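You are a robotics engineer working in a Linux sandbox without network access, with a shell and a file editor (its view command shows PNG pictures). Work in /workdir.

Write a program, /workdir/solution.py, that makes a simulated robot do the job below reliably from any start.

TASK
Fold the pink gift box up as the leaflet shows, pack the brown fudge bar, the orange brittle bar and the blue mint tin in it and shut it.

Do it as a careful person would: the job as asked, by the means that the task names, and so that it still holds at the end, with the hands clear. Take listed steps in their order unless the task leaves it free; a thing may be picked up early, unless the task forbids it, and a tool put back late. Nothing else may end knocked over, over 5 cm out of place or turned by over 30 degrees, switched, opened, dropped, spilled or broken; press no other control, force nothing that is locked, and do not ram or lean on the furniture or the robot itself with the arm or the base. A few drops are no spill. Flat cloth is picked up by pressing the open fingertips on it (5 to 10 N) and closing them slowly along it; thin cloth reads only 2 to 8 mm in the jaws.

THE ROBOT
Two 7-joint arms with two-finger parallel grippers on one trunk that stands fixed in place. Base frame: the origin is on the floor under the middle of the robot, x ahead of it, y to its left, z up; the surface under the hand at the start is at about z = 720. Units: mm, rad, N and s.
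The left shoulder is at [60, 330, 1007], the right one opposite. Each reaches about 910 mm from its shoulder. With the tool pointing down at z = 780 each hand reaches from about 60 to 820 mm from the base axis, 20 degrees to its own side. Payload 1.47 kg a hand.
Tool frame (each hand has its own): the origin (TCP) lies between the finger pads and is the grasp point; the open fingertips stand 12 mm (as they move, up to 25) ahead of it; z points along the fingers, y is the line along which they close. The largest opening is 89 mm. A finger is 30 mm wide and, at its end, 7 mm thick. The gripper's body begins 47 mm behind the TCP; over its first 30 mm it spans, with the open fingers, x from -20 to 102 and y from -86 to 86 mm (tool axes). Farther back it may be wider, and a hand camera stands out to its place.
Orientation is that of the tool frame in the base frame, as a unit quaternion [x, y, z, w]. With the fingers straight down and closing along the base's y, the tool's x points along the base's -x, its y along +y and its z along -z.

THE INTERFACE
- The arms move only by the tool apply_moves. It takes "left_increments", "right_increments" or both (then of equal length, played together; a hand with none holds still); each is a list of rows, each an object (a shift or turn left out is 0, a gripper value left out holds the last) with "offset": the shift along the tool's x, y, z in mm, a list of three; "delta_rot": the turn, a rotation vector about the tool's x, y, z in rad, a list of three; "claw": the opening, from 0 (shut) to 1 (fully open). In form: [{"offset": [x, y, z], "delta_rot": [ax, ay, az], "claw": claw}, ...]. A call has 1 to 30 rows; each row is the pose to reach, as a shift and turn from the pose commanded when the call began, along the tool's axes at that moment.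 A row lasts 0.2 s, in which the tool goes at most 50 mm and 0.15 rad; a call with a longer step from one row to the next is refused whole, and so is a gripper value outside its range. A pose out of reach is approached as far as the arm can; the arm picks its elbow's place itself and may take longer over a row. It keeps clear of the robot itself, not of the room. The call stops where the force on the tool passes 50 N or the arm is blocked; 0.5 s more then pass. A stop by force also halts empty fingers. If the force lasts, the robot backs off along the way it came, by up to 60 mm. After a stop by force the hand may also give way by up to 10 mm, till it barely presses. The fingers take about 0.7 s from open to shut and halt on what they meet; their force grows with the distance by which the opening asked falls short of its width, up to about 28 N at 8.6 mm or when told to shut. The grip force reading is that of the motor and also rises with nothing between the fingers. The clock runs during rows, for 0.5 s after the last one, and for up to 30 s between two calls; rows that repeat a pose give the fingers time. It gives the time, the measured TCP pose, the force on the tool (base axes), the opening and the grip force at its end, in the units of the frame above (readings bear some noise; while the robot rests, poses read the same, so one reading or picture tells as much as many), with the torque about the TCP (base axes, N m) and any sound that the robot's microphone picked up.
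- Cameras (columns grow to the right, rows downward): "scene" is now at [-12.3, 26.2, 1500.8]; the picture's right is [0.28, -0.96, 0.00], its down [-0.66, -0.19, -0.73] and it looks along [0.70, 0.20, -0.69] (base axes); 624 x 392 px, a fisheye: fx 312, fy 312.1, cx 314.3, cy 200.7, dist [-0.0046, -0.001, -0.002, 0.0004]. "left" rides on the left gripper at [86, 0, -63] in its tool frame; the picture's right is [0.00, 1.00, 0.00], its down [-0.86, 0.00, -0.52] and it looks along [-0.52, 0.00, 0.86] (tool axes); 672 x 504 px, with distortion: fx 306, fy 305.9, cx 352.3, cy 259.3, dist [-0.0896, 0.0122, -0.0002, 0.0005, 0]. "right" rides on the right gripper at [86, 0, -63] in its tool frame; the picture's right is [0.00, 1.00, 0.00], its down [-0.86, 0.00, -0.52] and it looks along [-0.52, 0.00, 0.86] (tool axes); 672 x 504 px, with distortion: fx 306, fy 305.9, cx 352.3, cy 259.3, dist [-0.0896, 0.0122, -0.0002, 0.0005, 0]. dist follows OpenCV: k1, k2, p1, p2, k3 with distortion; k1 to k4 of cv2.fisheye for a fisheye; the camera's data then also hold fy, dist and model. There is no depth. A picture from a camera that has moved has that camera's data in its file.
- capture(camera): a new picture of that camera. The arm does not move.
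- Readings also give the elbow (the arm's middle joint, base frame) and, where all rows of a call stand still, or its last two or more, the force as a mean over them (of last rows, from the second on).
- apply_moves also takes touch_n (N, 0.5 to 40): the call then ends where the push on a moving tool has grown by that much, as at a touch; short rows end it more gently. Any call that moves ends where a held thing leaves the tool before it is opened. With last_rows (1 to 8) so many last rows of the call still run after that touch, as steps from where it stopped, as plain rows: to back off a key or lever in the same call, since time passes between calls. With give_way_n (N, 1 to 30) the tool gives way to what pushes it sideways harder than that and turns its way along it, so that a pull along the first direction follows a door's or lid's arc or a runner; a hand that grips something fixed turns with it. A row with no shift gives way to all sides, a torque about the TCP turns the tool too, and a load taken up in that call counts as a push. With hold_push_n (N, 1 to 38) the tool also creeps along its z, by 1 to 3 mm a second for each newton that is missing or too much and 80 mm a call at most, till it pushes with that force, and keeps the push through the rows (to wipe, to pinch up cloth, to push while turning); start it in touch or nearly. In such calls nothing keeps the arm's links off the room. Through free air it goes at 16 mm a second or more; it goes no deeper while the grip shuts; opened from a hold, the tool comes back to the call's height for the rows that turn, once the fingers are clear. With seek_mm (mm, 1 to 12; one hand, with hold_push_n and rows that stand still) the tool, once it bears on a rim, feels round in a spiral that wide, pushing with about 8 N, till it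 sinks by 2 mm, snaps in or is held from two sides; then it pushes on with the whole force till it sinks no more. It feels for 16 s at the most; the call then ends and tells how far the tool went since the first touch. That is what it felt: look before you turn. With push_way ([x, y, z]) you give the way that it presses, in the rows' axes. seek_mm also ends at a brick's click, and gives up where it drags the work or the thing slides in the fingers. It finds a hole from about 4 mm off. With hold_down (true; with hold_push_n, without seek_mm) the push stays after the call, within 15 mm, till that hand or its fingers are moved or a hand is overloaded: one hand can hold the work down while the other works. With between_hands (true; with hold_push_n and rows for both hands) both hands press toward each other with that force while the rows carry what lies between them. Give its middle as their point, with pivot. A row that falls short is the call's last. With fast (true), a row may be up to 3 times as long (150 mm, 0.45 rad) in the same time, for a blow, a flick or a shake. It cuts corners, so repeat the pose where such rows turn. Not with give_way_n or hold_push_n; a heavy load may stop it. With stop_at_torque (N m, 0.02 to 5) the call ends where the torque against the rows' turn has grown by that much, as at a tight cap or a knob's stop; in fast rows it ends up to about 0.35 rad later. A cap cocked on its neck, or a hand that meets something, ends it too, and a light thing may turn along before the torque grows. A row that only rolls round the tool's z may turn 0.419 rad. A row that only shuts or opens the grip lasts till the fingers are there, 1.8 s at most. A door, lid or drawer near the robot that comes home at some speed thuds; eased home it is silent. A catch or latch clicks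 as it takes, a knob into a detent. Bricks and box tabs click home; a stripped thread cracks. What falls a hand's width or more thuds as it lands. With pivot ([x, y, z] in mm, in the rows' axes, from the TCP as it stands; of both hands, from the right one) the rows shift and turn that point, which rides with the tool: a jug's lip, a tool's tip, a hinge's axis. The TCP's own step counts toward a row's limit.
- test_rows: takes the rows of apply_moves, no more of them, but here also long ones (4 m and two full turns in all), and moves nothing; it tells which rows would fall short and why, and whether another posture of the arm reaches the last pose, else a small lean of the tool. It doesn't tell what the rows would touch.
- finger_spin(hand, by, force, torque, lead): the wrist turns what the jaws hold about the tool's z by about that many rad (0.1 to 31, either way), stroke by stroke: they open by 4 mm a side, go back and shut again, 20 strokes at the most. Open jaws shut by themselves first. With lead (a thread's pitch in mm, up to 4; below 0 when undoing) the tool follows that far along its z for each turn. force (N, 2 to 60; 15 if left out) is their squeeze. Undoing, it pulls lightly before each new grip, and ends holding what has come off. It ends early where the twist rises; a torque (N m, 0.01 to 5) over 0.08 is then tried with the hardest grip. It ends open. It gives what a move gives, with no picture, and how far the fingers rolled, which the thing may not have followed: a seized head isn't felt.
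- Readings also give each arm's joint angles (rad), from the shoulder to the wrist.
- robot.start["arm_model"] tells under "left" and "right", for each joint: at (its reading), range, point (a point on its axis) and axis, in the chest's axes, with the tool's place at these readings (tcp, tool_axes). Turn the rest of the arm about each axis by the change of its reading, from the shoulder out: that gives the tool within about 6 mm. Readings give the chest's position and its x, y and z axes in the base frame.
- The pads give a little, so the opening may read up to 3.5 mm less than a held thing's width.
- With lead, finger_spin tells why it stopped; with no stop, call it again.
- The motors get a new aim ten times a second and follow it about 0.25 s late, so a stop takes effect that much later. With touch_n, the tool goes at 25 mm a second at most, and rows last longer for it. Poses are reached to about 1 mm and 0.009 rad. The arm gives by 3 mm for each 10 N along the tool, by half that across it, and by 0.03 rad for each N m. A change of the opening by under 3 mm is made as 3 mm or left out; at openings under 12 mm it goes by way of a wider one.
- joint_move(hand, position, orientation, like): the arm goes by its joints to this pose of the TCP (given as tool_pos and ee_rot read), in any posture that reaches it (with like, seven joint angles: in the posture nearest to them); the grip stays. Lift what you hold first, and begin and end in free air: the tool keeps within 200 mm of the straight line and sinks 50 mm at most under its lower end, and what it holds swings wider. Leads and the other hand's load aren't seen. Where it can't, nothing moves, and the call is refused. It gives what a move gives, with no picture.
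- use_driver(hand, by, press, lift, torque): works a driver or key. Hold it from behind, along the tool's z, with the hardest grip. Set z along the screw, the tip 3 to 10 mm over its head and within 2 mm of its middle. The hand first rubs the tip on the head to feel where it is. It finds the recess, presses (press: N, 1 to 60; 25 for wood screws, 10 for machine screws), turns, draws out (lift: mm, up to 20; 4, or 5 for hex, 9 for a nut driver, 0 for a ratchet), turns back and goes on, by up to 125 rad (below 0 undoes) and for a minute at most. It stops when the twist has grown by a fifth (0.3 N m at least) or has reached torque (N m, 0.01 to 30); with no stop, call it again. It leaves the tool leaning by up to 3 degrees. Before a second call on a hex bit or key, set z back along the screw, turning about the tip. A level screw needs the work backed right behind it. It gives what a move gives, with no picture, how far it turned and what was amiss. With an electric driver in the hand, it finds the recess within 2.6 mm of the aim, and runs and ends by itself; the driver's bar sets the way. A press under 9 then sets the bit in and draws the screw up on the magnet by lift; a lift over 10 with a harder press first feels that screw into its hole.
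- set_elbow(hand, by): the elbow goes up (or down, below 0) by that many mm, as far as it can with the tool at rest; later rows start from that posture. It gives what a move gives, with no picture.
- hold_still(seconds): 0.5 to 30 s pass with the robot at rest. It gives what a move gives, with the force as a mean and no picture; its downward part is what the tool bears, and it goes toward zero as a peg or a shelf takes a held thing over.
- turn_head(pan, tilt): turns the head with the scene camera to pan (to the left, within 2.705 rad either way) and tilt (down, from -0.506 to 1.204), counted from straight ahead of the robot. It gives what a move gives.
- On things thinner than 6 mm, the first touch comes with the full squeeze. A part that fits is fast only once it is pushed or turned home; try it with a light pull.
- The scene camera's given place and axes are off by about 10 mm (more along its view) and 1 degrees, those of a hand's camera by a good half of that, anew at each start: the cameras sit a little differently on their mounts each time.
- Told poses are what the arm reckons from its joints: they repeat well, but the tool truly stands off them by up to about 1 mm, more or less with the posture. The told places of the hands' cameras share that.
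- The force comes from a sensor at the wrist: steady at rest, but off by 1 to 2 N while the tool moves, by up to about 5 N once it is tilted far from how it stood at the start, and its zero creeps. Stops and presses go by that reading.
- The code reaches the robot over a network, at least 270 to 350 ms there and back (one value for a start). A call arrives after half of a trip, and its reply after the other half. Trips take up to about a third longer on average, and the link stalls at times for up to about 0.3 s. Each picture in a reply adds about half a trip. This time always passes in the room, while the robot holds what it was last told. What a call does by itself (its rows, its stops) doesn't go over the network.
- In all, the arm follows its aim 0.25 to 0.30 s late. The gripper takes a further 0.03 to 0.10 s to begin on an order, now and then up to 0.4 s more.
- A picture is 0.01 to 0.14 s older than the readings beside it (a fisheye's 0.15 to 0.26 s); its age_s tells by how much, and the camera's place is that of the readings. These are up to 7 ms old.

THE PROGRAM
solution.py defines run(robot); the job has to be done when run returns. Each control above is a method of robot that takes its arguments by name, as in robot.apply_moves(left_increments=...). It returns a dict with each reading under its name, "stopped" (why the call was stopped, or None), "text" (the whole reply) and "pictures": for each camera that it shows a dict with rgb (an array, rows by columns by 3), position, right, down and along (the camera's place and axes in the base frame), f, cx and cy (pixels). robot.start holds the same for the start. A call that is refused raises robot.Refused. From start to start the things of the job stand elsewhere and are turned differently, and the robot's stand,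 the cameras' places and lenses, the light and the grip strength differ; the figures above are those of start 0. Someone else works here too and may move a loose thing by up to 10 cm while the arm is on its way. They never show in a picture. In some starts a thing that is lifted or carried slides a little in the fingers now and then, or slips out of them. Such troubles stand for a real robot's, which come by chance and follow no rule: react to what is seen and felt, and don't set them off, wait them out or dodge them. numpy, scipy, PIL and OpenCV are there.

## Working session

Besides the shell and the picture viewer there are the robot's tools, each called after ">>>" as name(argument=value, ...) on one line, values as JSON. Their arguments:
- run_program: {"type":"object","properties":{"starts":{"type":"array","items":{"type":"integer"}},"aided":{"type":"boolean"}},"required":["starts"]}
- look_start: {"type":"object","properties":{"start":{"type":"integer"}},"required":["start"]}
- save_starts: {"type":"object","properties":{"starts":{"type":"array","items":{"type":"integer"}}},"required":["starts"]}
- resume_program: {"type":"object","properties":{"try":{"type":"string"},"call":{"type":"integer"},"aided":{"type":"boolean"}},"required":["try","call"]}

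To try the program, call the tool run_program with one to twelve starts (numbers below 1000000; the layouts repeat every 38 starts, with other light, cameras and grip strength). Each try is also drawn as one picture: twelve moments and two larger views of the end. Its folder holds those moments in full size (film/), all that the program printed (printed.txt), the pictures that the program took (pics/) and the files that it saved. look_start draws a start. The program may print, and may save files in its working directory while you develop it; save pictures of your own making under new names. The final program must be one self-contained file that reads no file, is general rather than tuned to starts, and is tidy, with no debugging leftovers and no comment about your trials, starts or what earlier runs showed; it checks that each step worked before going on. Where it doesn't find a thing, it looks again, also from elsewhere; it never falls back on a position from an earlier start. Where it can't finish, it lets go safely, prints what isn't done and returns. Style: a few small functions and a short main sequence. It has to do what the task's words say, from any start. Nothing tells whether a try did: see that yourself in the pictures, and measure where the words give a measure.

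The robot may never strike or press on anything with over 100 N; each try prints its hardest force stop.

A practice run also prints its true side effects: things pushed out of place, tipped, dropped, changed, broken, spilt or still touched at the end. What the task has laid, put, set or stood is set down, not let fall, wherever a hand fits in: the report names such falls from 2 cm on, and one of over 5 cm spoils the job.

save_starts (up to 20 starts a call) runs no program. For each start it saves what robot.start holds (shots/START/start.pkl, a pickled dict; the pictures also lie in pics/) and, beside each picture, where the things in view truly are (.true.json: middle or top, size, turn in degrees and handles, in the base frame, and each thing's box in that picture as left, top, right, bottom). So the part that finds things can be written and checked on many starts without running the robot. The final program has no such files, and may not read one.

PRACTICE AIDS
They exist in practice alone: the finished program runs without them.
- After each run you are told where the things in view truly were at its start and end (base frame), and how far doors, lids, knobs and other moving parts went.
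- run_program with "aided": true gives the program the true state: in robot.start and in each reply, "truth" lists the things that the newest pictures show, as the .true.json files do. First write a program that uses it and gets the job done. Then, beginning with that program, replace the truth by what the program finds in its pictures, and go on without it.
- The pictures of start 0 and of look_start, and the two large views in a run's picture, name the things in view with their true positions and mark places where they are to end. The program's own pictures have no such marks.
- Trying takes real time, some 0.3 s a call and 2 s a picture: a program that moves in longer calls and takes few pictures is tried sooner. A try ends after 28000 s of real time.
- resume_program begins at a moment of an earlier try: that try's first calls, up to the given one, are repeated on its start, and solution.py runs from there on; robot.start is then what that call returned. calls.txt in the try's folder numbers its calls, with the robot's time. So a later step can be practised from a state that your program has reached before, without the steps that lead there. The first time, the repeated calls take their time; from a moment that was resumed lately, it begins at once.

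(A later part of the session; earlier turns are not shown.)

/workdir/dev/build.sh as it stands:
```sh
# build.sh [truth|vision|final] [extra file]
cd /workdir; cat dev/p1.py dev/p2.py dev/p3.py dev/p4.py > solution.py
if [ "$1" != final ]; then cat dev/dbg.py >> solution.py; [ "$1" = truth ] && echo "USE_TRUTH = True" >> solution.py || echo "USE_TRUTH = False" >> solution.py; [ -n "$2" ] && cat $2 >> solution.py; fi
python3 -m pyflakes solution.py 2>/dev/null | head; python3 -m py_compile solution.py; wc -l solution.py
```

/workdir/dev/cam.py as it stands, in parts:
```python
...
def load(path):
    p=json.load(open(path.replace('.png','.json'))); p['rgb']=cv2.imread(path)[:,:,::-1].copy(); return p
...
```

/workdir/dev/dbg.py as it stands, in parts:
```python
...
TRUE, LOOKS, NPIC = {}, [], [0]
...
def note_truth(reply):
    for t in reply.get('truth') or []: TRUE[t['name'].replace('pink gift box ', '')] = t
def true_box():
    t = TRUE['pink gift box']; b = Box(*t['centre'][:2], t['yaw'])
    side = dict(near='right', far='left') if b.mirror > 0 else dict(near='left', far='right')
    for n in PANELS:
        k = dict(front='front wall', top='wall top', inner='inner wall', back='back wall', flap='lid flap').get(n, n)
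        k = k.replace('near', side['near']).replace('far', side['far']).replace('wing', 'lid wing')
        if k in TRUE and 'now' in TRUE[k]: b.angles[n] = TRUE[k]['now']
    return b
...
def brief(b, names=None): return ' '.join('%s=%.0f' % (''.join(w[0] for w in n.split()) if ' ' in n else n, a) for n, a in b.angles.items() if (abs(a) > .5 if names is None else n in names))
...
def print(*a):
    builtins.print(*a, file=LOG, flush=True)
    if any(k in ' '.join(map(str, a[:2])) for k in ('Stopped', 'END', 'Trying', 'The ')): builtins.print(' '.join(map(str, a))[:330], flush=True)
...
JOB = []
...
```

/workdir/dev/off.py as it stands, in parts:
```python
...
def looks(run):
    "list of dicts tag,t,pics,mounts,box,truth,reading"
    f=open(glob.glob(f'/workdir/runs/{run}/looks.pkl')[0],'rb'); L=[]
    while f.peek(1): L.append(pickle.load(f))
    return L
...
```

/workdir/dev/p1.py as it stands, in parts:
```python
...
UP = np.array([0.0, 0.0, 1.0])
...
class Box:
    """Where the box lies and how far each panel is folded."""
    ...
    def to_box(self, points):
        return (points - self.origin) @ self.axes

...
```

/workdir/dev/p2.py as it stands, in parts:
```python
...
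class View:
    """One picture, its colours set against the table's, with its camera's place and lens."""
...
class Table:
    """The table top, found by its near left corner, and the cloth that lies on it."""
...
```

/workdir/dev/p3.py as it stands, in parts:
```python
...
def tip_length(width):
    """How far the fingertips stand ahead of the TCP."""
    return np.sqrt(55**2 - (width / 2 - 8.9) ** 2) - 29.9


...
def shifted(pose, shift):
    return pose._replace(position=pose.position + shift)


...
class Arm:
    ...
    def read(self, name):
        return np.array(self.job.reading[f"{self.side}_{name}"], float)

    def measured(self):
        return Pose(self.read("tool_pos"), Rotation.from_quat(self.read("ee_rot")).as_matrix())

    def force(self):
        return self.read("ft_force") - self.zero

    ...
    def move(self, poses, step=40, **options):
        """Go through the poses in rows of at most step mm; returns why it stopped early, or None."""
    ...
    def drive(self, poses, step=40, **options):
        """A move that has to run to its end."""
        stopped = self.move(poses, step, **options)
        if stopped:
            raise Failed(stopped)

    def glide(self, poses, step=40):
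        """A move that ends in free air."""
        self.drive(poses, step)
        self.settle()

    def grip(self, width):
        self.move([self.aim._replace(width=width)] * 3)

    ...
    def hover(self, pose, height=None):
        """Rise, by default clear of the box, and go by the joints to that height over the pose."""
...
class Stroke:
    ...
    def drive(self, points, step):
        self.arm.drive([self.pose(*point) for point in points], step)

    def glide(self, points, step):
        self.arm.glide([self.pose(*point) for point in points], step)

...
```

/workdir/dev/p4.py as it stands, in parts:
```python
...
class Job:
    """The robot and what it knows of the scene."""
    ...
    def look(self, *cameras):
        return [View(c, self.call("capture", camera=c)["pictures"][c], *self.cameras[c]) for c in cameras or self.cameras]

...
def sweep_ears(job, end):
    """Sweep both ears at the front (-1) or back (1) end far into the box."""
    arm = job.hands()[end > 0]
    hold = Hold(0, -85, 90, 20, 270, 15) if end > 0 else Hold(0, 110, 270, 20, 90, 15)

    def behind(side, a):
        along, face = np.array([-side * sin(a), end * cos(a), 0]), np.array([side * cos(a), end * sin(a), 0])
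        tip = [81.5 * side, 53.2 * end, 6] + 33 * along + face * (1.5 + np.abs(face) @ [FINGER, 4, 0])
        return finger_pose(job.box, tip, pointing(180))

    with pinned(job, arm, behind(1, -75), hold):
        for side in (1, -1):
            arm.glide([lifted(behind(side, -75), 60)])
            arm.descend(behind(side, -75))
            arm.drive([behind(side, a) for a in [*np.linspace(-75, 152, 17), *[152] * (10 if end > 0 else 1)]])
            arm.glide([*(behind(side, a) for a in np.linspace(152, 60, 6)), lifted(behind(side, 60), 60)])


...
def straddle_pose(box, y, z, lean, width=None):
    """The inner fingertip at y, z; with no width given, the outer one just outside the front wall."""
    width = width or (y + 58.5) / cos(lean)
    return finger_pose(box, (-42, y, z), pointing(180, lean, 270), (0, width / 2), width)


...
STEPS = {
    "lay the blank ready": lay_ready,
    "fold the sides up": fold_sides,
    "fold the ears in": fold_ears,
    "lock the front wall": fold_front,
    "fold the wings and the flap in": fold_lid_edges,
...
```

```bash
cd /workdir && awk '$1>=330 && $1<=445' runs/042_start11/trace.txt | cut -c1-150; grep -n "def ear" -A22 dev/base.py | head -70
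```

```text
 330   fold_sides/stand_back/hover l [ -0.8 134.7 139.5] F[-0.1 -0.1  0.3] w0.0/22   q[ 0.4  0.2 -0.   2.   0.   0.9  1.9] z[-0.3  0.  -0.5]
 334   sweep_ears/pinned/hover l [131.2  52.6  89.9] F[ 0.  -0.2  0.2] w0.0/23   q[ 0.6  0.1  0.   2.3 -0.   0.7  0.6] z[-0.2 -0.1 -0.2]
 340   sweep_ears/pinned/hover r [ -0.5 -84.9  86.1] F[-0.7 -0.1  0.2] w0.0/20   q[ 0.4  0.4  0.   2.   0.5  0.7 -1.5] z[-0.4  0.  -0.7]
 344   press/descend/glide r [  0.7 -85.2   8.9] F[ 0.1  0.3 -0.4] w0.0/21   q[ 0.4  0.5  0.1  2.   0.6  0.5 -1.7] z[ 0.3 -0.1 -0.5]
 346   holding/press/touch r [ -0.3 -85.6   3.9] F[ 0.3 -0.3  1.2] w0.0/22 touch  q[ 0.4  0.5  0.1  2.   0.6  0.5 -1.7] z[ 0.2  0.2 -0.9]
 347   holding/press/push r [ -0.4 -85.6   3.3] F[ 6.  -3.3 16.6] w0.0/22   q[ 0.4  0.5  0.1  2.   0.6  0.5 -1.7] z[ 0.2  0.2 -0.9]
 349   sweep_ears/holding/push r [ -0.2 -85.8   3.3] F[-0.8  1.2 14.1] w0.0/22   q[ 0.4  0.5  0.1  2.   0.6  0.5 -1.7] z[ 0.2  0.2 -0.9]
 350   fold_ears/sweep_ears/glide l [130.3  53.4  60.2] F[0.  0.4 0.3] w0.0/23   q[ 0.6  0.2  0.   2.3 -0.   0.6  0.6] z[-0.2 -0.3  0. ]
 353   sweep_ears/descend/glide l [131.5  52.5   6.1] F[ 0.1  0.  -0.5] w0.0/23   q[ 0.6  0.3  0.   2.3 -0.   0.5  0.6] z[-0.2  0.1  0.3]
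 359   run/fold_ears/sweep_ears l [65.8 32.2  6.6] F[-0.4 -0.3  0.2] w0.0/22   q[ 0.5  0.5  0.   2.1 -0.   0.6  0.6] z[-0.3  0.1 -0.2]
 362   fold_ears/sweep_ears/glide l [74.2 80.9 59.9] F[ 0.1 -0.1  0. ] w0.0/23   q[ 0.5  0.3  0.   2.2 -0.   0.7  0.5] z[-0.3  0.1 -0.2]
 363   fold_ears/sweep_ears/glide l [-101.3   52.7   60. ] F[-0.4 -0.3  0.2] w0.0/23   q[ 0.4  0.8  0.   1.3 -0.   1.   0.4] z[-0.4  0.  -0.2]
 366   sweep_ears/descend/glide l [-101.2   52.4    6.4] F[ 0.3  0.  -0.1] w0.0/23   q[ 0.4  0.9  0.   1.4 -0.   0.9  0.4] z[ 0.  -0.3  0. ]
 372   run/fold_ears/sweep_ears l [-35.6  32.    5.4] F[0.7 0.3 0. ] w0.0/23   q[ 0.5  0.7  0.   1.7 -0.   0.8  0.5] z[-0.3 -0.3 -0.1]
 374   fold_ears/sweep_ears/glide l [-44.3  80.6  59.8] F[-0.2  0.1  0.1] w0.0/23   q[ 0.4  0.6  0.   1.7 -0.   0.8  0.4] z[-0.3 -0.3 -0.1]
 376   fold_ears/sweep_ears/holding r [ -0.2 -85.9   3.5] F[ 2.5 -1.5  9.8] w0.0/22   q[ 0.4  0.5  0.1  2.   0.6  0.5 -1.7] z[ 0.2  0.2 -0.9]
 377   fold_ears/stand_back/rise r [ -0.2 -85.   75.8] F[0.1 0.1 0.8] w0.0/21   q[ 0.4  0.4  0.   2.   0.5  0.7 -1.6] z[ 0.2  0.2 -0.9]
 379   fold_ears/stand_back/rise l [-44.7  80.9  89.7] F[ 0.1 -0.1 -0.1] w0.0/23   q[ 0.4  0.5  0.   1.7 -0.   0.9  0.4] z[-0.1 -0.2  0. ]
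 380   stand_back/hover/rise r [ -0.7 -85.   86.6] F[ 0.2 -0.5 -0.1] w0.0/21   q[ 0.4  0.4  0.   2.   0.5  0.7 -1.5] z[ 0.1  0.3 -0.1]
 385   fold_ears/stand_back/hover r [  -0.1 -114.7  140.5] F[-0.5  0.1  0.1] w0.0/21   q[ 0.4  0.3 -0.   1.9  0.   0.9  2. ] z[-0.1 -0.2 -0.2]
 388   fold_ears/stand_back/hover l [ -0.5 134.7 139.7] F[ 0.  -0.1 -0.2] w0.0/23   q[ 0.3  0.2 -0.   2.   0.   0.9  1.9] z[-0.2 -0.3 -0.1]
 392   sweep_ears/pinned/hover r [131.1 -53.1  90.4] F[-0.1  0.3 -0.3] w0.0/21   q[ 0.6  0.2  0.   2.2 -0.   0.7  0.7] z[ 0.4 -0.1 -0.1]
 398   sweep_ears/pinned/hover l [ -0.3 109.8  86.4] F[0.1 0.4 0.2] w0.0/23   q[ 0.3  0.3  0.   2.1  0.5  0.7 -1.7] z[-0.2 -0.4 -0.3]
 402   press/descend/glide l [  0.2 110.6   9.1] F[-0.2 -0.5  0.2] w0.0/23   q[ 0.3  0.5  0.1  2.1  0.6  0.5 -1.8] z[-0.3  0.  -0.1]
 404   holding/press/touch l [  0.8 110.3   3.1] F[0.2 0.1 0.1] w0.0/22 touch  q[ 0.3  0.5  0.1  2.1  0.6  0.5 -1.8] z[-0.1 -0.5  0.1]
 406   holding/press/push l [ -0.  110.4   2.3] F[ 8.   2.8 17.8] w0.0/22   q[ 0.3  0.5  0.1  2.1  0.6  0.5 -1.8] z[-0.1 -0.5  0.1]
 407   sweep_ears/holding/push l [  1.4 111.    2.3] F[ 0.2 -1.  14.3] w0.0/22   q[ 0.2  0.5  0.1  2.1  0.6  0.5 -1.8] z[-0.1 -0.5  0.1]
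 408   fold_ears/sweep_ears/glide r [130.7 -52.6  60.3] F[-0.1 -0.3  0.7] w0.0/21   q[ 0.6  0.2  0.   2.2 -0.   0.6  0.7] z[ 0.5  0.2 -0.4]
 411   sweep_ears/descend/glide r [131.  -53.1   5.7] F[ 0.3  0.3 -0.6] w0.0/20   q[ 0.6  0.4  0.   2.3 -0.   0.5  0.7] z[ 0.6 -0.1  0.3]
 415   run/fold_ears/sweep_ears r [ 66.8 -31.2   5.9] F[-1.1 -0.4  0.1] w0.0/21   q[ 0.6  0.5  0.   2.  -0.   0.6  0.6] z[ 0.3  0.2 -0.3]
 418   fold_ears/sweep_ears/glide r [ 74.  -80.1  60. ] F[-0.5 -0.3 -0.2] w0.0/21   q[ 0.5  0.3  0.   2.1 -0.   0.7  0.6] z[ 0.3  0.2 -0.3]
 420   fold_ears/sweep_ears/glide r [-100.4  -52.6   59.5] F[-0.2  0.5  0.3] w0.0/20   q[ 0.5  0.8  0.   1.3 -0.   1.   0.5] z[ 0.8 -0.1 -0.5]
 422   sweep_ears/descend/glide r [-101.1  -53.     6. ] F[ 0.6 -0.4 -0.1] w0.0/20   q[ 0.5  0.9  0.   1.3 -0.   0.9  0.5] z[ 1.   0.4 -0.2]
 426   run/fold_ears/sweep_ears r [-42.2 -44.8   7.4] F[ -5.7 -14.5   3.2] w0.0/21   q[ 0.5  0.8 -0.   1.6 -0.   0.8  0.5] z[ 0.4  0.  -0.3]
 429   fold_ears/sweep_ears/glide r [-43.5 -80.7  60.5] F[-0.1  0.   0.3] w0.0/20   q[ 0.4  0.6  0.   1.7 -0.   0.9  0.5] z[ 0.4  0.  -0.3]
 431   fold_ears/sweep_ears/holding l [ -0.3 112.    2.5] F[2.4 2.5 6.3] w0.0/22   q[ 0.2  0.5  0.1  2.1  0.6  0.5 -1.8] z[-0.1 -0.5  0.1]
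 432   fold_ears/stand_back/rise l [ -0.3 109.9  78. ] F[ 0.3  0.4 -0.1] w0.0/23   q[ 0.3  0.3  0.1  2.1  0.5  0.7 -1.7] z[-0.1 -0.5  0.1]
 433   fold_ears/stand_back/rise r [-43.7 -81.2  89.1] F[ 0.   0.5 -0.4] w0.0/21   q[ 0.4  0.6  0.   1.6 -0.   0.9  0.5] z[0.5 0.  0. ]
 436   fold_ears/stand_back/hover r [  -0.2 -114.9  140. ] F[ 0.1 -0.3  0.1] w0.0/21   q[ 0.4  0.3 -0.   1.9  0.   0.9  2. ] z[ 0.5  0.5 -0.4]
 437   stand_back/hover/rise l [ -0.5 110.   86.3] F[ 0.   0.  -0.1] w0.0/23   q[ 0.3  0.3  0.1  2.1  0.5  0.7 -1.6] z[-0.4 -0.1  0. ]
 442   fold_ears/stand_back/hover l [  0.3 135.1 139.8] F[ 0.  -0.1  0.1] w0.0/23   q[ 0.4  0.2 -0.   2.   0.   0.9  1.9] z[-0.4 -0.1 -0.1]
182:def ear(b,h,B,sx,sy,end,q=33,wait=0):
183-    R=down(180); o=np.array([81.5*sx,53.2*sy,6])
184-    def P(f,z=0):
185-        d=np.array([-sx*S(f),sy*C(f),0]); n=np.array([-sx*C(f),-sy*S(f),0])
186-        return B.tool(o+q*d-n*(1.5+15*abs(n[0])+4*abs(n[1]))+z*Z,R)
187-    travel(b,h,*P(-75,45),0)
188-    b.path(h,[P(f) for f in np.linspace(-75,end,17)]+[P(end)]*int(wait*5))
189-    b.path(h,[P(f) for f in np.linspace(end,60,6)]+[P(60,50)]); b.sync(h); b.truth(h)
190-def front1(b,B,dbg=1):
191-    h='left'
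192-    T,o,u=raise_(b,h,B,(10,-99),270,40.5,n=13,first=52,dbg=0,second=False)
193-    L=lambda y,z,x=-30: B.tool((x,y,z),down(270),(-15,0))
194-    P=lambda a,r=78: L(-56.6-r*C(a),r*S(a)-9)
195-    b.path(h,[L(-153,3),L(-141,1),L(-137,1)]+[P(a) for a in (9,14,19,24,30,36,42,48,54,60)]+[L(-74,61),L(-57,61),L(-40,60)],step=6); show(b,B,h,(-15,0)); b.truth(h)
196-    for pts in ([(-20,54)],[(5,43)],[(2,28)],[(-3,20)],[(-8,15)]):
197-        b.path(h,[L(*p) for p in pts],step=5); show(b,B,h,(-15,0)); b.truth(h)
198-    b.path(h,[L(0,24),L(3,43),L(-25,62),L(-45,80),L(-45,100)],step=10); b.sync(h); b.truth(h)
199-def chain(y0,sg,links,angs,off=1.5):
200-    "point of a folded strip (y,z), off: toward the outer face"
201-    p=np.array([y0,1.5]); a=0
202-    for l,t in zip(links,angs): a+=t; p=p+l*np.array([sg*C(a),S(a)])
203-    return p+off*np.array([sg*S(a),-C(a)])
204-def straddle(b,B,x=-40):
```

```bash
cd /workdir && for s in 2 21 25 30; do echo == $s; grep -v "pinned\| blank \[" runs/042_start$s/log.txt | sed 's/front=89 top=8. inner=9. //; s/stand_back//; s/; the commanded pose is now the measured one//' | cut -c1-150; done
```

```text
== 2
  10 sweets f[-7. -1.] b[-7. -3.] m[-3. -6.]
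  20 see fudge bar left [355.  10. 720.] err [ 5. -5.  0.] 0.0
  42 sweets f[-4. -2.] b[-7. -4.] m[-2. -7.]
  49 see brittle bar right [ 309. -195.  720.] err [ 4. -2.  0.] -1.0
  72 sweets f[-4. -2.] b[-6. -2.] m[-2. -9.]
  72 spin right to [ 467.9 -188.7] -3
  97 sweets f[-2. -2.] b[-4. -2.] m[ 1. -7.]
 105 see fudge bar left [290.  10. 720.] err [5. 4. 0.] 0.0
 127 sweets f[-3. -1.] b[-3. -2.] m[ 1. -7.]
 138 see brittle bar left [ 280. -109.  720.] err [ 3. -3.  0.] 0.0
 166 sweets f[-6. -3.] b[-2. -3.] m[ 1. -7.]
 166 spin right to [ 428.8 -163.8] 0
 187 sweets f[-6. -2.] b[-2. -2.] m[ 2. -6.]
 187 drag right to [508.5 -12.8] -2
 210 sweets f[-5. -2.] b[-1. -3.] m[ 3. -6.]
 210 drag right to [529.2  20. ] -1
 225   lay_ready/shove_blank/push r [-19.1  78.2   1.3] F[0.8 0.3 1.2] w0.0/17 stopped in row 6 (right hand): the force on the tool passed its limit a
Trying again to lay the blank ready: stopped in row 6 (right hand): the force on the tool passed its limit at 50 N (the readings are from after the st
 232 sweets f[-5. -2.] b[-2. -3.] m[ 3. -6.]
 232 drag left to [528.5  20. ] -2
 256 sweets f[-2. -1.] b[-1. -3.] m[ 3. -7.]
 256 drag left to [528.5  20. ] -2
 280 sweets f[-2. -1.] b[-1. -4.] m[ 3. -7.]
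 311 survey [528.  15.] -2.0 err [-1.2 -1.5] -0.0
     mounts [ 2.5  3.  -1.5 -0.8 -0.4  0.6] [2.1 5.6 0.1 0.6 0.1 0.3] [ 2.2  2.2 -0.5  0.1 -0.2  0.3]
 383 fold_sides/ [529.  16.] -2.0 err [-0.5 -0.9] 0.4 seen fs=95 | true fs=95 ffe=-44 fbe=-44
 455 fold_sides/ [530.  16.] -2.0 err [-1.1 -0.8] 0.2 seen ns=108 | true ns=94 nfe=-42 nbe=-42 fs=95 ffe=-44 fbe=-44
 510 fold_ears/ [531.  16.] -2.0 err [-0.5  0.7] 0.2 seen nbe=5 fbe=90 | true ns=89 nfe=-42 nbe=87 fs=90 ffe=-44 fbe=85
 562 fold_ears/ [538.  30.] 3.0 err [-0.1 -1.3] -0.0 seen nfe=82 ffe=49 | true ns=89 nfe=83 nbe=87 fs=92 ffe=51 fbe=85
 614 fold_ears/ [538.  30.] 3.0 err [-0.6 -1. ] 0.2 seen nfe=84 ffe=79 | true ns=89 nfe=87 nbe=87 fs=90 ffe=81 fbe=85
 682   fold_front/fold/pinch_front r [-29.7 -45.7  10.6] F[-1.  -0.9 -0.7] w31.1/4 stopped in row 8 (right hand): the held thing left the tool 
 704 fold_front/ [539.  29.] 3.0 err [-0.8 -0.3] 0.5 seen front=54 top=85 inner=115 | true front=52 top=57 inner=36 ns=90 nfe=87 nbe=87 fs=90 ffe=87 f
 759   fold_front/fold/pinch_front r [-28.2 -46.4   6.8] F[-1.1 -2.  -0.2] w30.3/3 stopped in row 8 (right hand): the held thing left the tool 
 780 fold_front/ [539.  28.] 3.0 err [-0.9 -0.1] 0.3 seen front=47 top=65 inner=37 | true front=52 top=57 inner=49 ns=90 nfe=87 nbe=87 fs=90 ffe=87 fb
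 858 fold_front/ [540.  27.] 3.0 err [-0.4 -0.2] 0.4 seen front=80 top=50 inner=49 | true ns=90 nfe=90 nbe=87 fs=90 ffe=90 fbe=85
 876   holding/press/push r [ 33.4 135.3   0. ] F[ 8.8 -6.2 24.4] w0.0/17  ['heard: click, click']
 918 fold_lid_edges/ [541.  29.] 3.0 err [-0.8 -1.4] 0.3 seen fw=100 | true ns=90 nfe=90 nbe=87 fs=90 fw=100 ffe=90 fbe=85
 985 fold_lid_edges/ [543.  30.] 3.0 err [-0.7 -0.5] 0.4 seen nw=92 | true ns=90 nw=93 nfe=90 nbe=87 fs=90 fw=100 ffe=90 fbe=85
1034 fold_lid_edges/ [545.  32.] 3.0 err [-0.8 -1.2] 0.6 seen flap=52 | true flap=55 ns=90 nw=93 nfe=90 nbe=87 fs=90 fw=100 ffe=90 fbe=85
1087 raise_lid/ [546.  33.] 3.0 err [-0.9 -1.7] 0.7 seen back=49 lid=0 | true back=32 lid=25 flap=55 ns=90 nw=93 nfe=90 nbe=87 fs=90 fw=100 ffe=90 fbe
1097 sweets f[-3.  0.] b[ 0. -1.] m[ 5. -1.]
1104 see fudge bar left [290. 110. 720.] err [1. 1. 0.] 0.0
1130 sweets f[3. 4.] b[ 0. -1.] m[ 5. -1.]
1139 see brittle bar left [330. 239. 720.] err [ 2. -1.  0.] 0.0
1178 sweets f[4. 4.] b[2. 4.] m[ 5. -1.]
1186 see mint tin right [ 717. -335.  720.] err [ 1. -2.  0.] 0.0
1210 pack_sweets/ [546.  33.] 3.0 err [-1.1 -1.4] 0.8
1215 shut_box/close_lid [546.  33.] 3.0 err [-1.7 -2.7] 0.6
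1260 shut_box/ [547.  22.] 3.0 err [-0.8  5.6] 0.1 seen back=67 lid=24 | true back=51 lid=41 flap=64 ns=90 nw=93 nfe=90 nbe=87 fs=90 fw=100 ffe=90 fbe
1267 shut_box/close_lid [547.  22.] 3.0 err [-1.5 -2. ] 0.0
1315 shut_box/ [551.  21.] 3.0 err [-0.6 -0.3] 0.2 seen back=121 lid=41 | true back=87 lid=94 flap=85 ns=90 nw=93 nfe=90 nbe=89 fs=90 fw=100 ffe=90 fb
The box is folded, packed and shut.
1321 END back=87 lid=94 flap=85 ns=90 nw=93 nfe=90 nbe=89 fs=90 fw=100 ffe=90 fbe=89 [-48   6   3]0 [50  8  3]-1 [1 7 3]87
== 21
  11 sweets f[-11.   0.] b[-12.  -2.] m[-11.  -7.]
  11 drag right to [491.  -44.8] -115
  31 sweets f[-9.  0.] b[-10.  -1.] m[-9. -5.]
  31 spin left to [580.2   2.7] -170
  63 sweets f[-6.  0.] b[-6.  0.] m[-7. -5.]
  63 spin left to [622.9  14.2] -180
  86 sweets f[-6. -1.] b[-5.  0.] m[-6. -6.]
  86 drag right to [528.5 -20. ] -178
 108 sweets f[-6. -1.] b[-5.  0.] m[-5. -7.]
 108 drag right to [529.2 -20. ] -179
 129 sweets f[-3. -2.] b[-5.  0.] m[-4. -7.]
 163 survey [538. -16.] -179.0 err [0.1 0.3] -0.3
     mounts [-4.9  1.  -2.4 -1.   0.6 -1.3] [ 0.3  1.   8.7 -0.3 -0.2  0.3] [ 1.6  9.5  2.1  0.5 -0.6  0.1]
 235 fold_sides/ [539. -17.] -180.0 err [0.6 1. ] 0.2 seen fs=95 | true fs=95 ffe=-44 fbe=-44
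 310 fold_sides/ [541. -18.] -179.0 err [ 0.1 -0.1] -0.6 seen ns=108 | true ns=94 nfe=-41 nbe=-41 fs=95 ffe=-44 fbe=-44
 366 fold_ears/ [541. -18.] -179.0 err [0.9 0.4] -0.5 seen nbe=5 fbe=91 | true ns=90 nfe=-41 nbe=85 fs=89 ffe=-44 fbe=86
 421 fold_ears/ [540. -35.] -175.0 err [-0.8  0.1] -0.2 seen nfe=52 ffe=74 | true ns=92 nfe=51 nbe=85 fs=88 ffe=73 fbe=86
 474 fold_ears/ [543. -52.] -171.0 err [0.5 0.1] -0.2 seen nfe=59 ffe=76 | true ns=89 nfe=59 nbe=85 fs=88 ffe=75 fbe=86
 528 fold_ears/ [544. -52.] -171.0 err [ 0.7 -0.2] -0.2 seen nfe=81 ffe=81 | true ns=89 nfe=81 nbe=85 fs=88 ffe=82 fbe=86
 619 fold_front/ [544. -51.] -171.0 err [0.4 1. ] -0.6 seen front=120 top=26 inner=108 | true front=89 top=79 inner=100 ns=91 nfe=90 nbe=85 fs=91 ffe=
 643   feel_edge/feel_table/touch r [-117.4  157.    -0.4] F[-0.2  0.3  1.1] w0.0/23 touch ['heard: click, click']
 682 fold_lid_edges/ [546. -54.] -171.0 err [-0.1  0. ] -0.4 seen fw=100 | true ns=91 nfe=90 nbe=85 fs=91 fw=101 ffe=90 fbe=86
 705   crease/holding/push l [-38.  136.1   2.6] F[ 0.  -0.4  1.3] w0.0/22 stopped in row 4 (left hand): the arm was blocked 
Trying again to fold the near wing in: stopped in row 4 (left hand): the arm was blocked
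 717 fold_lid_edges/ [549. -56.] -171.0 err [0.3 0.5] -0.3 seen nw=0 | true ns=91 nfe=90 nbe=85 fs=91 fw=101 ffe=90 fbe=86
 787 fold_lid_edges/ [551. -59.] -171.0 err [-0.1  0.2] -0.1 seen nw=92 | true ns=90 nw=93 nfe=90 nbe=85 fs=91 fw=101 ffe=90 fbe=86
 840 fold_lid_edges/ [554. -61.] -171.0 err [0.2 0.4] -0.3 seen flap=55 | true flap=55 ns=90 nw=93 nfe=90 nbe=85 fs=91 fw=101 ffe=90 fbe=86
 897 raise_lid/ [555. -62.] -171.0 err [-0. -0.] -0.3 seen back=49 lid=2 | true back=34 lid=22 flap=56 ns=90 nw=93 nfe=90 nbe=85 fs=91 fw=101 ffe=90 f
 908 sweets f[-3.  5.] b[-3.  3.] m[-2.  1.]
 917 see fudge bar left [262.  70. 720.] err [1. 1. 0.] -2.0
 943 sweets f[  2. -12.] b[-3.  3.] m[-2.  1.]
 952 see brittle bar right [ 290. -163.  720.] err [0. 1. 0.] 1.0
 994 sweets f[  3. -11.] b[ -3. -13.] m[-2.  1.]
1003 see mint tin right [ 630. -381.  720.] err [0. 1. 0.] 0.0
1033 pack_sweets/ [555. -62.] -171.0 err [-0.3 -0.6] -0.1
1038 shut_box/close_lid [555. -62.] -171.0 err [-0.2 -1.1] -0.3
1085 shut_box/ [558. -59.] -171.0 err [ 0.6 -1.4] 0.0 seen back=118 lid=56 | true back=87 lid=95 flap=84 ns=90 nw=93 nfe=90 nbe=89 fs=91 fw=101 ffe=90
The box is folded, packed and shut.
1092 END back=87 lid=95 flap=84 ns=90 nw=93 nfe=90 nbe=89 fs=91 fw=101 ffe=90 fbe=89 [-49   7   3]-1 [50  6  3]-1 [0 3 3]81
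== 25
  16 sweets f[-6. -2.] b[-1.  0.] m[5. 2.]
  23 see fudge bar right [315. -75. 720.] err [1. 1. 0.] 0.0
Trying again to lay the blank ready: the fudge bar was not gripped
  36 sweets f[-1.  0.] b[-1.  0.] m[5. 2.]
  46 see brittle bar right [ 456. -262.  720.] err [2. 3. 0.] 2.0
  70 sweets f[-1.  0.] b[ 0. -1.] m[5. 2.]
  70 spin left to [539.8 -61. ] 0
  92 sweets f[1. 0.] b[2. 0.] m[8. 1.]
  92 spin right to [544.9 -46.1] 0
 114 sweets f[ 1. -1.] b[ 3. -1.] m[ 7. -4.]
 114 drag left to [530.  10.] 0
 137 sweets f[1. 0.] b[ 3. -1.] m[ 7. -4.]
 168 survey [535.  -5.] 0.0 err [0.3 0.8] -0.3
     mounts [-2.4  7.4  3.3 -0.4  0.2 -0.4] [ 2.6  2.4  9.1 -0.4 -0.1 -0.5] [-3.   3.6 -3.9  0.   0.5 -0.4]
 239 fold_sides/ [535.  -4.] 0.0 err [-0.1  1.1] 0.3 seen fs=94 | true fs=95 ffe=-44 fbe=-44
 313 fold_sides/ [537.  -4.] 0.0 err [-0.4  1.5] 0.2 seen ns=108 | true ns=94 nfe=-42 nbe=-42 fs=95 ffe=-44 fbe=-44
 368 fold_ears/ [537.  -4.] 0.0 err [0.  1.5] 0.2 seen nbe=5 fbe=91 | true ns=89 nfe=-42 nbe=86 fs=89 ffe=-44 fbe=85
 420 fold_ears/ [541.   7.] 4.0 err [0.1 0.8] -0.2 seen nfe=80 ffe=52 | true ns=90 nfe=80 nbe=86 fs=92 ffe=51 fbe=85
 473 fold_ears/ [546.  18.] 8.0 err [-0.5  0.8] 0.0 seen nfe=86 ffe=53 | true ns=89 nfe=85 nbe=86 fs=92 ffe=54 fbe=85
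 525 fold_ears/ [550.  28.] 12.0 err [-0.   1.2] -0.2 seen nfe=88 ffe=54 | true ns=89 nfe=88 nbe=86 fs=92 ffe=55 fbe=85
 578 fold_ears/ [554.  38.] 16.0 err [-0.3  1. ] -0.1 seen nfe=89 ffe=55 | true ns=88 nfe=88 nbe=86 fs=92 ffe=55 fbe=85
Stopped: could not fold the front ears in. Not done: fold the ears in; lock the front wall; fold the wings and the flap in; raise the back wall and th
 586 END ns=88 nfe=88 nbe=86 fs=92 ffe=55 fbe=85 [ 294 -113    0]-86 [ 190 -287    0]74 [-200 -304    0]74
== 30
  10 sweets f[-2. -3.] b[ 1. -2.] m[-2. -7.]
  18 see fudge bar left [374.  -1. 720.] err [2. 0. 0.] 0.0
  41 sweets f[ 3. -5.] b[ 1. -2.] m[-2. -8.]
  49 see brittle bar left [376.  84. 720.] err [-1.  1.  0.] -1.0
  73 sweets f[ 2. -5.] b[ 2. -4.] m[-3. -8.]
  73 spin right to [ 474.9 -107.9] 143
  97 sweets f[ 4. -5.] b[ 5. -5.] m[ 6. -7.]
  97 drag right to [558.8 -31. ] 138
 119 sweets f[ 5. -6.] b[ 5. -5.] m[-5. -7.]
 119 drag right to [558.8 -31. ] 138
 141 sweets f[ 5. -5.] b[ 5. -4.] m[-5. -7.]
 141 spin right to [593.2 -44.2] 180
 166 sweets f[ 7. -5.] b[ 7. -4.] m[-4. -6.]
 166 drag right to [533.  -20.1] 176
 186 sweets f[ 7. -5.] b[ 8. -4.] m[-3. -6.]
 186 spin left to [524.8 -19.2] 180
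 209 sweets f[ 7. -4.] b[ 8. -3.] m[  9. -10.]
 242 survey [520. -20.] 179.0 err [0.6 0.6] 0.2
     mounts [ -3.7   9.7 -20.4  -0.1   0.3   0.1] [  4.4  -1.  -11.4   0.3  -0.    0.7] [-3.9  2.8 -3.8  0.6 -0.1  0.3]
 313 fold_sides/ [520. -22.] 178.0 err [-0.3  0.5] 0.4 seen fs=94 | true fs=95 ffe=-44 fbe=-44
 386 fold_sides/ [522. -23.] 179.0 err [-0.5  0.3] -0.5 seen ns=108 | true ns=94 nfe=-42 nbe=-42 fs=95 ffe=-44 fbe=-44
 441 fold_ears/ [523. -23.] 179.0 err [0.7 0.5] -0.5 seen nbe=6 fbe=91 | true ns=89 nfe=-42 nbe=86 fs=89 ffe=-44 fbe=86
 494 fold_ears/ [521. -39.] -177.0 err [-0.3  0.7] -0.1 seen nfe=60 ffe=74 | true ns=90 nfe=58 nbe=86 fs=88 ffe=73 fbe=86
 547 fold_ears/ [521. -39.] -177.0 err [0.2 0.8] 0.0 seen nfe=83 ffe=80 | true ns=88 nfe=81 nbe=86 fs=88 ffe=80 fbe=86
 616   fold_front/fold/pinch_front l [-27.7 -43.3   8.3] F[-1.6 -0.5 -0.5] w30.4/3 stopped in row 8 (left hand): the held thing left the tool 
 638 fold_front/ [522. -38.] -177.0 err [0.5 0.9] -0.0 seen front=121 top=38 inner=42 | true front=89 top=79 inner=100 ns=91 nfe=90 nbe=86 fs=91 ffe=9
 700 fold_lid_edges/ [523. -39.] -177.0 err [-0.1  1.1] -0.1 seen fw=99 | true ns=91 nfe=90 nbe=86 fs=91 fw=100 ffe=90 fbe=86
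 751   crease/glide/glide r [105.4 157.6  59.9] F[ 0.3 -0.1 -0.2] w0.0/22  ['heard: click, click']
 767 fold_lid_edges/ [525. -41.] -177.0 err [0.1 1. ] 0.1 seen nw=92 | true ns=91 nw=93 nfe=90 nbe=86 fs=91 fw=100 ffe=90 fbe=86
 816 fold_lid_edges/ [527. -43.] -177.0 err [-0.1  0.6] 0.0 seen flap=55 | true flap=55 ns=91 nw=93 nfe=90 nbe=86 fs=91 fw=100 ffe=90 fbe=86
 873 raise_lid/ [528. -43.] -177.0 err [0.1 1.1] 0.0 seen back=49 lid=1 | true back=34 lid=21 flap=55 ns=91 nw=93 nfe=90 nbe=86 fs=91 fw=100 ffe=90 fb
 883 sweets f[ 0. -3.] b[-1. -1.] m[-1. -2.]
 891 see fudge bar left [370. 200. 720.] err [0. 2. 0.] 0.0
 915 sweets f[ -6. -12.] b[ 0. -1.] m[ 6. -1.]
 923 see brittle bar left [480. 240. 720.] err [1. 0. 0.] 0.0
Stopped: the brittle bar was not gripped. Not done: pack the sweets; shut the box.
 935 END back=34 lid=21 flap=55 ns=91 nw=93 nfe=90 nbe=86 fs=91 fw=100 ffe=90 fbe=86 [-38   6   3]0 [ -31 -283    0]87 [-315  107    0]87
```

```bash
cd /workdir && t(){ awk -v a=$2 -v b=$3 '$1>=a && $1<=b' runs/$1/trace.txt | sed 's/ q\[.*//; s/; the commanded pose is now the measured one//' | cut -c1-170; echo; }; t 042_start0 15 26; t 042_start0 40 50; t 042_start0 66 75;  t 042_start0 157 175; t 042_start25 22 30; t 042_start30 920 931; t 042_start2 212 226; t 042_start21 695 706; t 042_start2 670 695; t 042_start30 605 630; t 042_start0 590 609
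```

```text
  18   carry/pick_up/hover r [225.2 -64.2 102. ] F[-0.2  0.3 -0.2] w88.7/0  
  19   carry/pick_up/glide r [225.4 -63.4  74.7] F[-0.2 -0.6 -0.1] w63.9/0  
  22   pick_up/descend/glide r [226.1 -64.3   8.8] F[0.4 0.8 0.3] w63.9/0  
  24   carry/pick_up/grip r [226.  -64.2   4.5] F[ 0.  -0.1  0. ] w36.0/0  
  26   carry/pick_up/grip r [226.  -64.2   8.8] F[-0.1 -0.1  0.1] w63.9/0  

  40   carry/pick_up/glide l [ 201.8 -133.4   74.5] F[ 0.1 -0.3 -0.4] w63.9/0  
  43   pick_up/descend/glide l [ 202.3 -132.7    8.2] F[-0.4 -0.1  0.1] w63.9/0  
  45   carry/pick_up/grip l [ 202.  -132.5    4.1] F[ 0.1 -0.1  0.3] w37.6/4  
  46   carry/hover/rise l [ 203.  -132.8   75.2] F[ 0.  -0.1 -0.7] w37.6/4  
  49   put_aside/carry/hover l [ 314.6 -170.9   76.5] F[ 0.4 -0.1  0.6] w36.0/0 stopped (left hand): the held thing left the tool 
  50   park/hover/rise l [ 313.8 -171.3   90.3] F[-0.5  0.3 -0.1] w36.0/0  

  66   carry/pick_up/glide r [201.3 102.4  73.9] F[ 0.  -0.1 -0.3] w63.9/0  
  69   pick_up/descend/glide r [201.9 103.7   9.1] F[ 0.2 -0.3  0.1] w63.9/0  
  70   carry/pick_up/grip r [202.  104.    4.8] F[0.2 0.2 0.1] w38.1/5  
  72   carry/hover/rise r [201.7 103.5  75.8] F[-0.4  1.  -0.9] w38.1/4  
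  74   put_aside/carry/hover r [250.2  69.   75.2] F[-0.1 -1.   0.6] w36.0/0 stopped (right hand): the held thing left the tool 
  75   park/hover/rise r [250.2  69.5  90.5] F[-0.1 -0.   0.5] w36.0/0  

 157   carry/pick_up/glide l [ 181.8 -118.2   75. ] F[ 0.3  0.4 -0.1] w63.9/0  
 160   pick_up/descend/glide l [ 181.5 -117.2    8.7] F[0.  0.  0.5] w63.9/0  
 162   carry/pick_up/grip l [ 181.7 -117.2    4.6] F[-0.2  0.3 -0.2] w37.6/4  
 164   carry/hover/rise l [ 182.1 -117.1   75.8] F[-0.3 -0.6 -1.2] w37.6/4  
 165   put_aside/carry/hover l [ 198.2 -129.7   75.3] F[0.3 0.2 0.4] w37.6/4  
 167   carry/set_down/glide l [ 198.3 -128.9   49.3] F[-0.5  0.3 -0.1] w37.6/4  
 171   put_aside/carry/set_down l [ 197.3 -129.6    4.5] F[ 0.6 -0.1  2.4] w37.6/3  
 173   carry/set_down/grip l [ 197.4 -129.8    4.2] F[ 0.5 -0.2  1. ] w44.4/0  
 175   park/hover/rise l [ 197.9 -129.6   91.3] F[0.5 0.1 0.5] w44.4/0  

  22   carry/pick_up/hover r [163.2 125.4 101.9] F[ 0.1  0.1 -0.5] w89.0/0  
  23   carry/pick_up/glide r [163.  125.6  75. ] F[ 0.2  0.2 -0.1] w64.0/0  
  27   pick_up/descend/glide r [162.7 125.2   8.3] F[-0.2 -0.1  0.4] w64.0/0  
  28   carry/pick_up/grip r [162.8 125.1   4. ] F[0. 0. 0.] w35.8/0  
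  30   carry/pick_up/grip r [162.8 125.1   8.3] F[ 0.1 -0.   0. ] w64.0/0  

 921   carry/pick_up/hover l [  48.2 -285.2  179. ] F[-0.2 -0.2  0. ] w44.4/0  
 923   carry/pick_up/glide l [  47.5 -286.4   81.1] F[0.1 0.1 0.1] w64.4/0  
 925   pick_up/descend/glide l [  47.4 -285.4   18.4] F[ 0.1 -0.  -0.4] w64.4/0  
 927   carry/pick_up/grip l [  48.9 -285.5   14.5] F[-0.1  0.   0.1] w36.4/0  
 929   carry/pick_up/grip l [  47.4 -285.4   18.6] F[-0.1 -0.2  0. ] w64.4/0  
 931   park/hover/rise l [  47.3 -286.2  182. ] F[-0.2 -0.3 -0.1] w64.4/0  

 217   lay_ready/shove_blank/hover r [21.   7.5 89.6] F[0.3 0.1 0.1] w0.0/17  
 219   press/descend/glide r [19.7  7.5  8.7] F[-0.1 -0.1  0. ] w0.0/18  
 221   shove_blank/press/touch r [20.   7.8  1.5] F[-0.1  0.3  0.1] w0.0/17 touch 
 223   shove_blank/press/push r [20.   7.9  1.3] F[ 2.8 -1.6  6.7] w0.0/16  
 225   lay_ready/shove_blank/push r [-19.1  78.2   1.3] F[0.8 0.3 1.2] w0.0/17 stopped in row 6 (right hand): the force on the tool passed its limit at 50 N (the readings
 226   park/hover/rise r [-19.1  77.2  90. ] F[-0.1  0.  -0.3] w0.0/18  

 695   crease/pinned/hover l [-35.  133.3  86.6] F[-0.2  0.4  0.4] w0.0/21  
 699   press/descend/glide l [-35.6 132.7   8.6] F[ 0.4 -0.3  0. ] w0.0/21  
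 701   holding/press/touch l [-35.  133.5   2.8] F[ 0.2 -0.4  0.4] w0.0/22 touch 
 702   holding/press/push l [-37.4 135.7   2.2] F[ 6.1 -6.2 19.9] w0.0/23  
 705   crease/holding/push l [-38.  136.1   2.6] F[ 0.  -0.4  1.3] w0.0/22 stopped in row 4 (left hand): the arm was blocked 
 706   fold_lid_edges/stand_back/rise l [-38.2 136.9  85.1] F[-0.2  0.1  0.4] w0.0/21  

 672   fold/pinch_front/hover r [ -27.  -127.1  104.3] F[-0.7 -0.5 -0.3] w0.0/17  
 675   fold/pinch_front/glide r [ -26.9 -128.7   43.8] F[0.4 0.6 0.6] w44.0/0  
 679   fold_front/fold/pinch_front r [-27.3 -44.8  34.5] F[ 0.3 -2.6  2.3] w41.4/2  
 682   fold_front/fold/pinch_front r [-29.7 -45.7  10.6] F[-1.  -0.9 -0.7] w31.1/4 stopped in row 8 (right hand): the held thing left the tool 
 683   fold_front/fold/pinch_front r [-29.7 -45.9   9.2] F[ 0.1 -4.1  7.2] w30.7/4  
 685   fold_front/fold/pinch_front r [-30.  -51.3   8.4] F[-3.4  2.5  3.7] w21.1/19  
 686   fold/pinch_front/grip r [-30.  -51.5   8.4] F[-3.4  2.   3.9] w20.7/19  
 689   fold/pinch_front/grip r [-29.1 -51.    9.2] F[1.6 2.3 1.8] w30.0/1  
 690   fold_front/fold/rise r [-27.4 -54.8  69.7] F[-0.2  0.2 -0.1] w29.6/0  
 691   fold_front/fold/holding l [14.2 27.5  4.7] F[ 5.4  3.  15.9] w0.0/19  
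 693   fold_front/stand_back/rise l [15.  27.4 68.9] F[0.1 0.3 0. ] w0.0/19  
 694   fold_front/stand_back/rise r [-27.5 -54.1  89.6] F[-0.2 -0.3 -0.6] w29.6/0  

 605   fold/pinch_front/hover l [ -26.7 -127.5  105.3] F[0.6 0.2 0.1] w0.0/23  
 608   fold/pinch_front/glide l [ -27.  -127.4   43.2] F[-0.2  0.1 -0.1] w43.5/0  
 613   fold_front/fold/pinch_front l [-26.9 -44.7  33.3] F[-0.6 -1.8  0.1] w42.0/0  
 616   fold_front/fold/pinch_front l [-27.7 -43.3   8.3] F[-1.6 -0.5 -0.5] w30.4/3 stopped in row 8 (left hand): the held thing left the tool 
 617   fold_front/fold/pinch_front l [-28.2 -43.6   7.6] F[ 1.1 -2.3  5.1] w29.9/4  
 618   fold_front/fold/pinch_front l [-28.3 -50.4   7. ] F[-2.2  3.   2.4] w17.2/16  
 620   fold/pinch_front/grip l [-28.1 -54.    7.3] F[-0.9 -1.5  3.8] w9.2/15  
 622   fold/pinch_front/grip l [-27.9 -54.1   7.8] F[-0.1 -0.2  0. ] w29.6/0  
 624   fold_front/fold/rise l [-27.6 -55.   69.4] F[-0.1 -0.4 -0.2] w29.6/0  
 625   fold_front/fold/holding r [14.1 27.2  4.7] F[ 3.8  0.8 14.4] w0.0/23  
 626   fold_front/stand_back/rise r [14.2 27.8 71.4] F[-0.2  0.1  0. ] w0.0/22  
 628   fold_front/stand_back/rise l [-27.9 -54.1  90.4] F[0.  0.3 0.3] w29.6/0  
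 630   fold_front/stand_back/hover l [  -0.3 -115.6  139.3] F[-0.1 -0.2  0. ] w29.6/0  

 590   fold/pinch_front/hover l [ -26.6 -128.1  104.8] F[-0.4  0.2  0.1] w0.0/20  
 593   fold/pinch_front/glide l [ -26.7 -127.    42.5] F[ 0.  -0.3 -0.3] w44.0/0  
 597   fold_front/fold/pinch_front l [-27.8 -45.4  35.7] F[ 0.2 -3.   2.5] w41.7/1  
 600   fold_front/fold/pinch_front l [-29.4 -45.2  10. ] F[ 0.3 -4.3  7.2] w30.4/4  
 601   fold_front/fold/pinch_front l [-29.5 -50.7   9.2] F[-2.   1.6  5.2] w19.6/24  
 603   fold/pinch_front/grip l [-29.4 -52.1   9. ] F[-1.9  0.5  5.5] w17.2/17  
 605   fold/pinch_front/grip l [-29.3 -52.2   9.7] F[ 0.2  0.1 -0.3] w29.6/0  
 607   fold_front/fold/rise l [-26.9 -54.6  70.4] F[ 0.  -0.1  0.2] w29.6/0  
 608   fold_front/fold/holding r [12.9 27.9  4.7] F[ 3.3  2.6 15.7] w0.0/23  ['heard: click, click']
 609   fold_front/stand_back/rise r [14.4 27.7 70.1] F[-0.2 -0.   0.1] w0.0/22  
```

```bash
cd /workdir && grep -h "pick_up/grip" runs/042_*/trace.txt | sed 's/ q\[.*//' | awk '{print $NF}' | tr '\n' ' '; echo; grep -h "carry/hover" runs/042_*/trace.txt | grep -o "w[0-9.]*/[0-9]*" | tr '\n' ' '; echo; grep -l click runs/0[34]*/printed.txt; ls runs/042_start0; head -c 1500 runs/042_start0/calls.txt
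```

```text
w36.0/0 w63.9/0 w37.6/4 w38.1/5 w37.6/4 w37.6/3 w38.1/4 w51.2/18 w38.1/4 w37.7/4 w38.1/4 w37.7/2 w38.1/2 w37.7/3 w38.1/3 w51.4/18 w37.6/4 w38.1/4 w51.7/18 w35.8/0 w64.0/0 w38.1/4 w37.6/4 w38.1/4 w37.6/3 w36.4/0 w64.4/0 
w37.6/4 w36.0/0 w38.1/4 w36.0/0 w37.6/4 w37.6/4 w37.6/4 w37.6/4 w37.6/4 w38.1/4 w38.1/4 w38.1/4 w51.2/18 w51.2/18 w51.2/18 w51.2/18 w38.1/4 w38.1/4 w37.7/3 w37.7/4 w38.1/4 w38.1/3 w37.7/2 w37.7/2 w38.1/3 w38.1/2 w38.1/3 w37.7/3 w37.7/3 w37.7/2 w38.1/3 w38.1/3 w38.1/3 w38.1/2 w51.4/18 w51.4/17 w51.4/18 w51.4/18 w37.6/4 w37.6/3 w37.6/4 w38.1/4 w38.1/4 w38.1/4 w51.7/18 w51.7/18 w51.7/18 w51.7/18 w51.7/18 w38.1/5 w38.1/5 w37.6/4 w37.6/4 w38.1/3 w38.1/4 w37.6/3 w37.6/4 w37.6/4 
calls.txt
film
film.png
log.txt
looks.pkl
pics
printed.txt
solution.py
trace.txt
1 7.1 s joint_move
2 9.1 s joint_move
3 10.6 s turn_head
4 11.0 s capture
5 11.6 s capture
6 12.1 s capture
7 17.7 s joint_move
8 19.2 s apply_moves
9 19.6 s capture
10 22.3 s apply_moves
11 24.1 s apply_moves
12 25.8 s apply_moves
13 27.3 s apply_moves
14 31.5 s joint_move
15 32.9 s turn_head
16 33.3 s capture
17 33.9 s capture
18 34.5 s capture
19 38.5 s joint_move
20 40.0 s apply_moves
21 40.4 s capture
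22 43.2 s apply_moves
23 45.1 s apply_moves
24 46.4 s apply_moves
25 48.9 s joint_move
26 50.1 s apply_moves
27 54.1 s joint_move
28 55.5 s turn_head
29 55.9 s capture
30 56.5 s capture
31 57.0 s capture
32 64.0 s joint_move
33 65.5 s apply_moves
34 66.0 s capture
35 68.8 s apply_moves
36 70.5 s apply_moves
37 71.8 s apply_moves
38 74.2 s joint_move
39 75.3 s apply_moves
40 79.8 s joint_move
41 81.3 s turn_head
42 81.7 s capture
43 82.2 s capture
44 82.8 s capture
45 87.8 s joint_move
46 90.5 s apply_moves
47 92.5 s apply_moves
48 94.0 s apply_moves
49 98.4 s apply_moves
50 100.0 s apply_moves
51 104.0 s joint_move
52 105.6 s turn_head
53 106.0 s capture
54 106.6 s capture
55 107.2 s capture
56 111.2 s joint_move
57 113.9 s apply_moves
58 115.9 s apply_moves
59 117.4 s apply_moves
60 120.8 s apply_moves
61 122.2 s apply_moves
62 124.8 s joint_move
63 126.1 s turn_head
64 126.5 s capture
65 127.0 s capture
66 127.6 s capture
67 132.6 s joint_move
68 135.3 s apply_moves
69 137.4 s apply_moves
70 138.9 s apply_moves
71 141.8 s apply_moves
72 143.3 s apply_moves
73 147.3 s join
```

```bash
cd /workdir
cat > dev/res.py <<'E'
def r_init(job, robot):
    f = open('/workdir/runs/%s/looks.pkl' % RUN, 'rb'); L = []
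    while f.peek(1): L.append(pickle.load(f))
    l = ([l for l in L if l['t'] >= robot.start['clock'] - 0.01] or L[-1:])[0]
    job.robot, job.reading = robot, {**l['reading'], **robot.start}
    p = L[0]['pics']['scene']
    class R: start = {**job.reading, 'pictures': {'scene': {**p, 'rgb': cv2.imdecode(p['rgb'], 1)}}}
    O_init(job, R); job.robot = robot
    job.table = Table(View('scene', R.start['pictures']['scene'], np.zeros(6)))
    job.cameras, job.box = l['mounts'], Box(*l['box']); JOB.append(job)
    for a in job.arms: a.width = None
    TRUE.update(l['truth']); note_truth(robot.start)
    if TRUE: job.look(); job.box = true_box()
Job.__init__ = r_init
def say(job, *a):
    job.look('left', 'right'); t = true_box(); builtins.print('%4.0f' % job.reading['clock'], *a, t.origin[:2], t.yaw, brief(t), flush=True)
def tell(arm, *a):
    p = arm.measured(); builtins.print('%4.0f' % arm.job.reading['clock'], *a, arm.job.box.to_box(p.position + p.axes @ [0, 0, tip_length(arm.read('width'))]), 'F', arm.force() @ arm.job.box.axes, 'w%.1f/%.0f' % (arm.read('width'), arm.read('finger_force')), flush=True)
def only(*steps):
    STEPS.clear(); STEPS.update({s.__name__: s for s in steps})
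E
python3 - <<'E'
import re
s=open('/workdir/dev/p4.py').read()
s=s.replace('''    """Sweep both ears at the front (-1) or back (1) end far into the box."""''','''    """Sweep both ears at the front (-1) or back (1) end far into the box, lifting their tips over the slots."""''')
s=s.replace('''        tip = [81.5 * side, 53.2 * end, 6] + 33 * along''','''        height = 6 if end > 0 else np.interp(a, (55, 115, 152), (5.5, 11, 7))
        tip = [81.5 * side, 53.2 * end, height] + 33 * along''')
open('/workdir/dev/p4.py','w').write(s)
E
grep -n "^[0-9]* 5[01][0-9]\.[0-9] s" runs/042_start2/calls.txt | tr '\n' ';'
cat > dev/x.py <<'E'
RUN='042_start2'
exec(open('/workdir/dev/res.py').read())
def pinch_front(job, arm):
    say(job,'rolled')
    start = straddle_pose(job.box, -110, 56, 35, 44)
    arm.hover(start, 100)
    arm.glide([arm.aim._replace(width=44), start], 12)
    for points in ([(-65, 59, 35, 44), (-42, 55, 35, 44), (-26, 45, 33, 42)],
                   [(-26, 33, 18), (-27.5, 20, 5), (-28, 4, 0)], [(-36, 4, 0), (-44, 4, 0), (-50, 4, 0)]):
        poses = [straddle_pose(job.box, *point) for point in points]
        if arm.move(poses, 5) and arm.move(poses[-1:], 5):
            arm.drive(poses[-1:], 5)
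        tell(arm); builtins.print([l for l in job.reading['text'].split('\n') if not l.startswith(('left_','right_','chest','head','clock'))]); say(job)
    arm.grip(0); tell(arm)
    for i in range(6):
        if arm.read('width')<12: break
        arm.move([shifted(arm.aim,2*UP)]*3); tell(arm,'up'); say(job)
    arm.grip(30); tell(arm)
def a(job): say(job,'ears')
only(fold_ears,a,fold_front)
E
bash dev/build.sh truth dev/x.py
```

```text
235:235 500.1 s apply_moves;236:236 501.1 s apply_moves;237:237 502.1 s apply_moves;238:238 507.1 s joint_move;239:239 509.8 s joint_move;240:240 510.1 s capture;241:241 510.5 s capture;242:242 510.9 s capture;243:243 514.1 s joint_move;244:244 519.1 s joint_move;245:245 519.4 s capture;246:246 519.8 s capture;1434 solution.py
```

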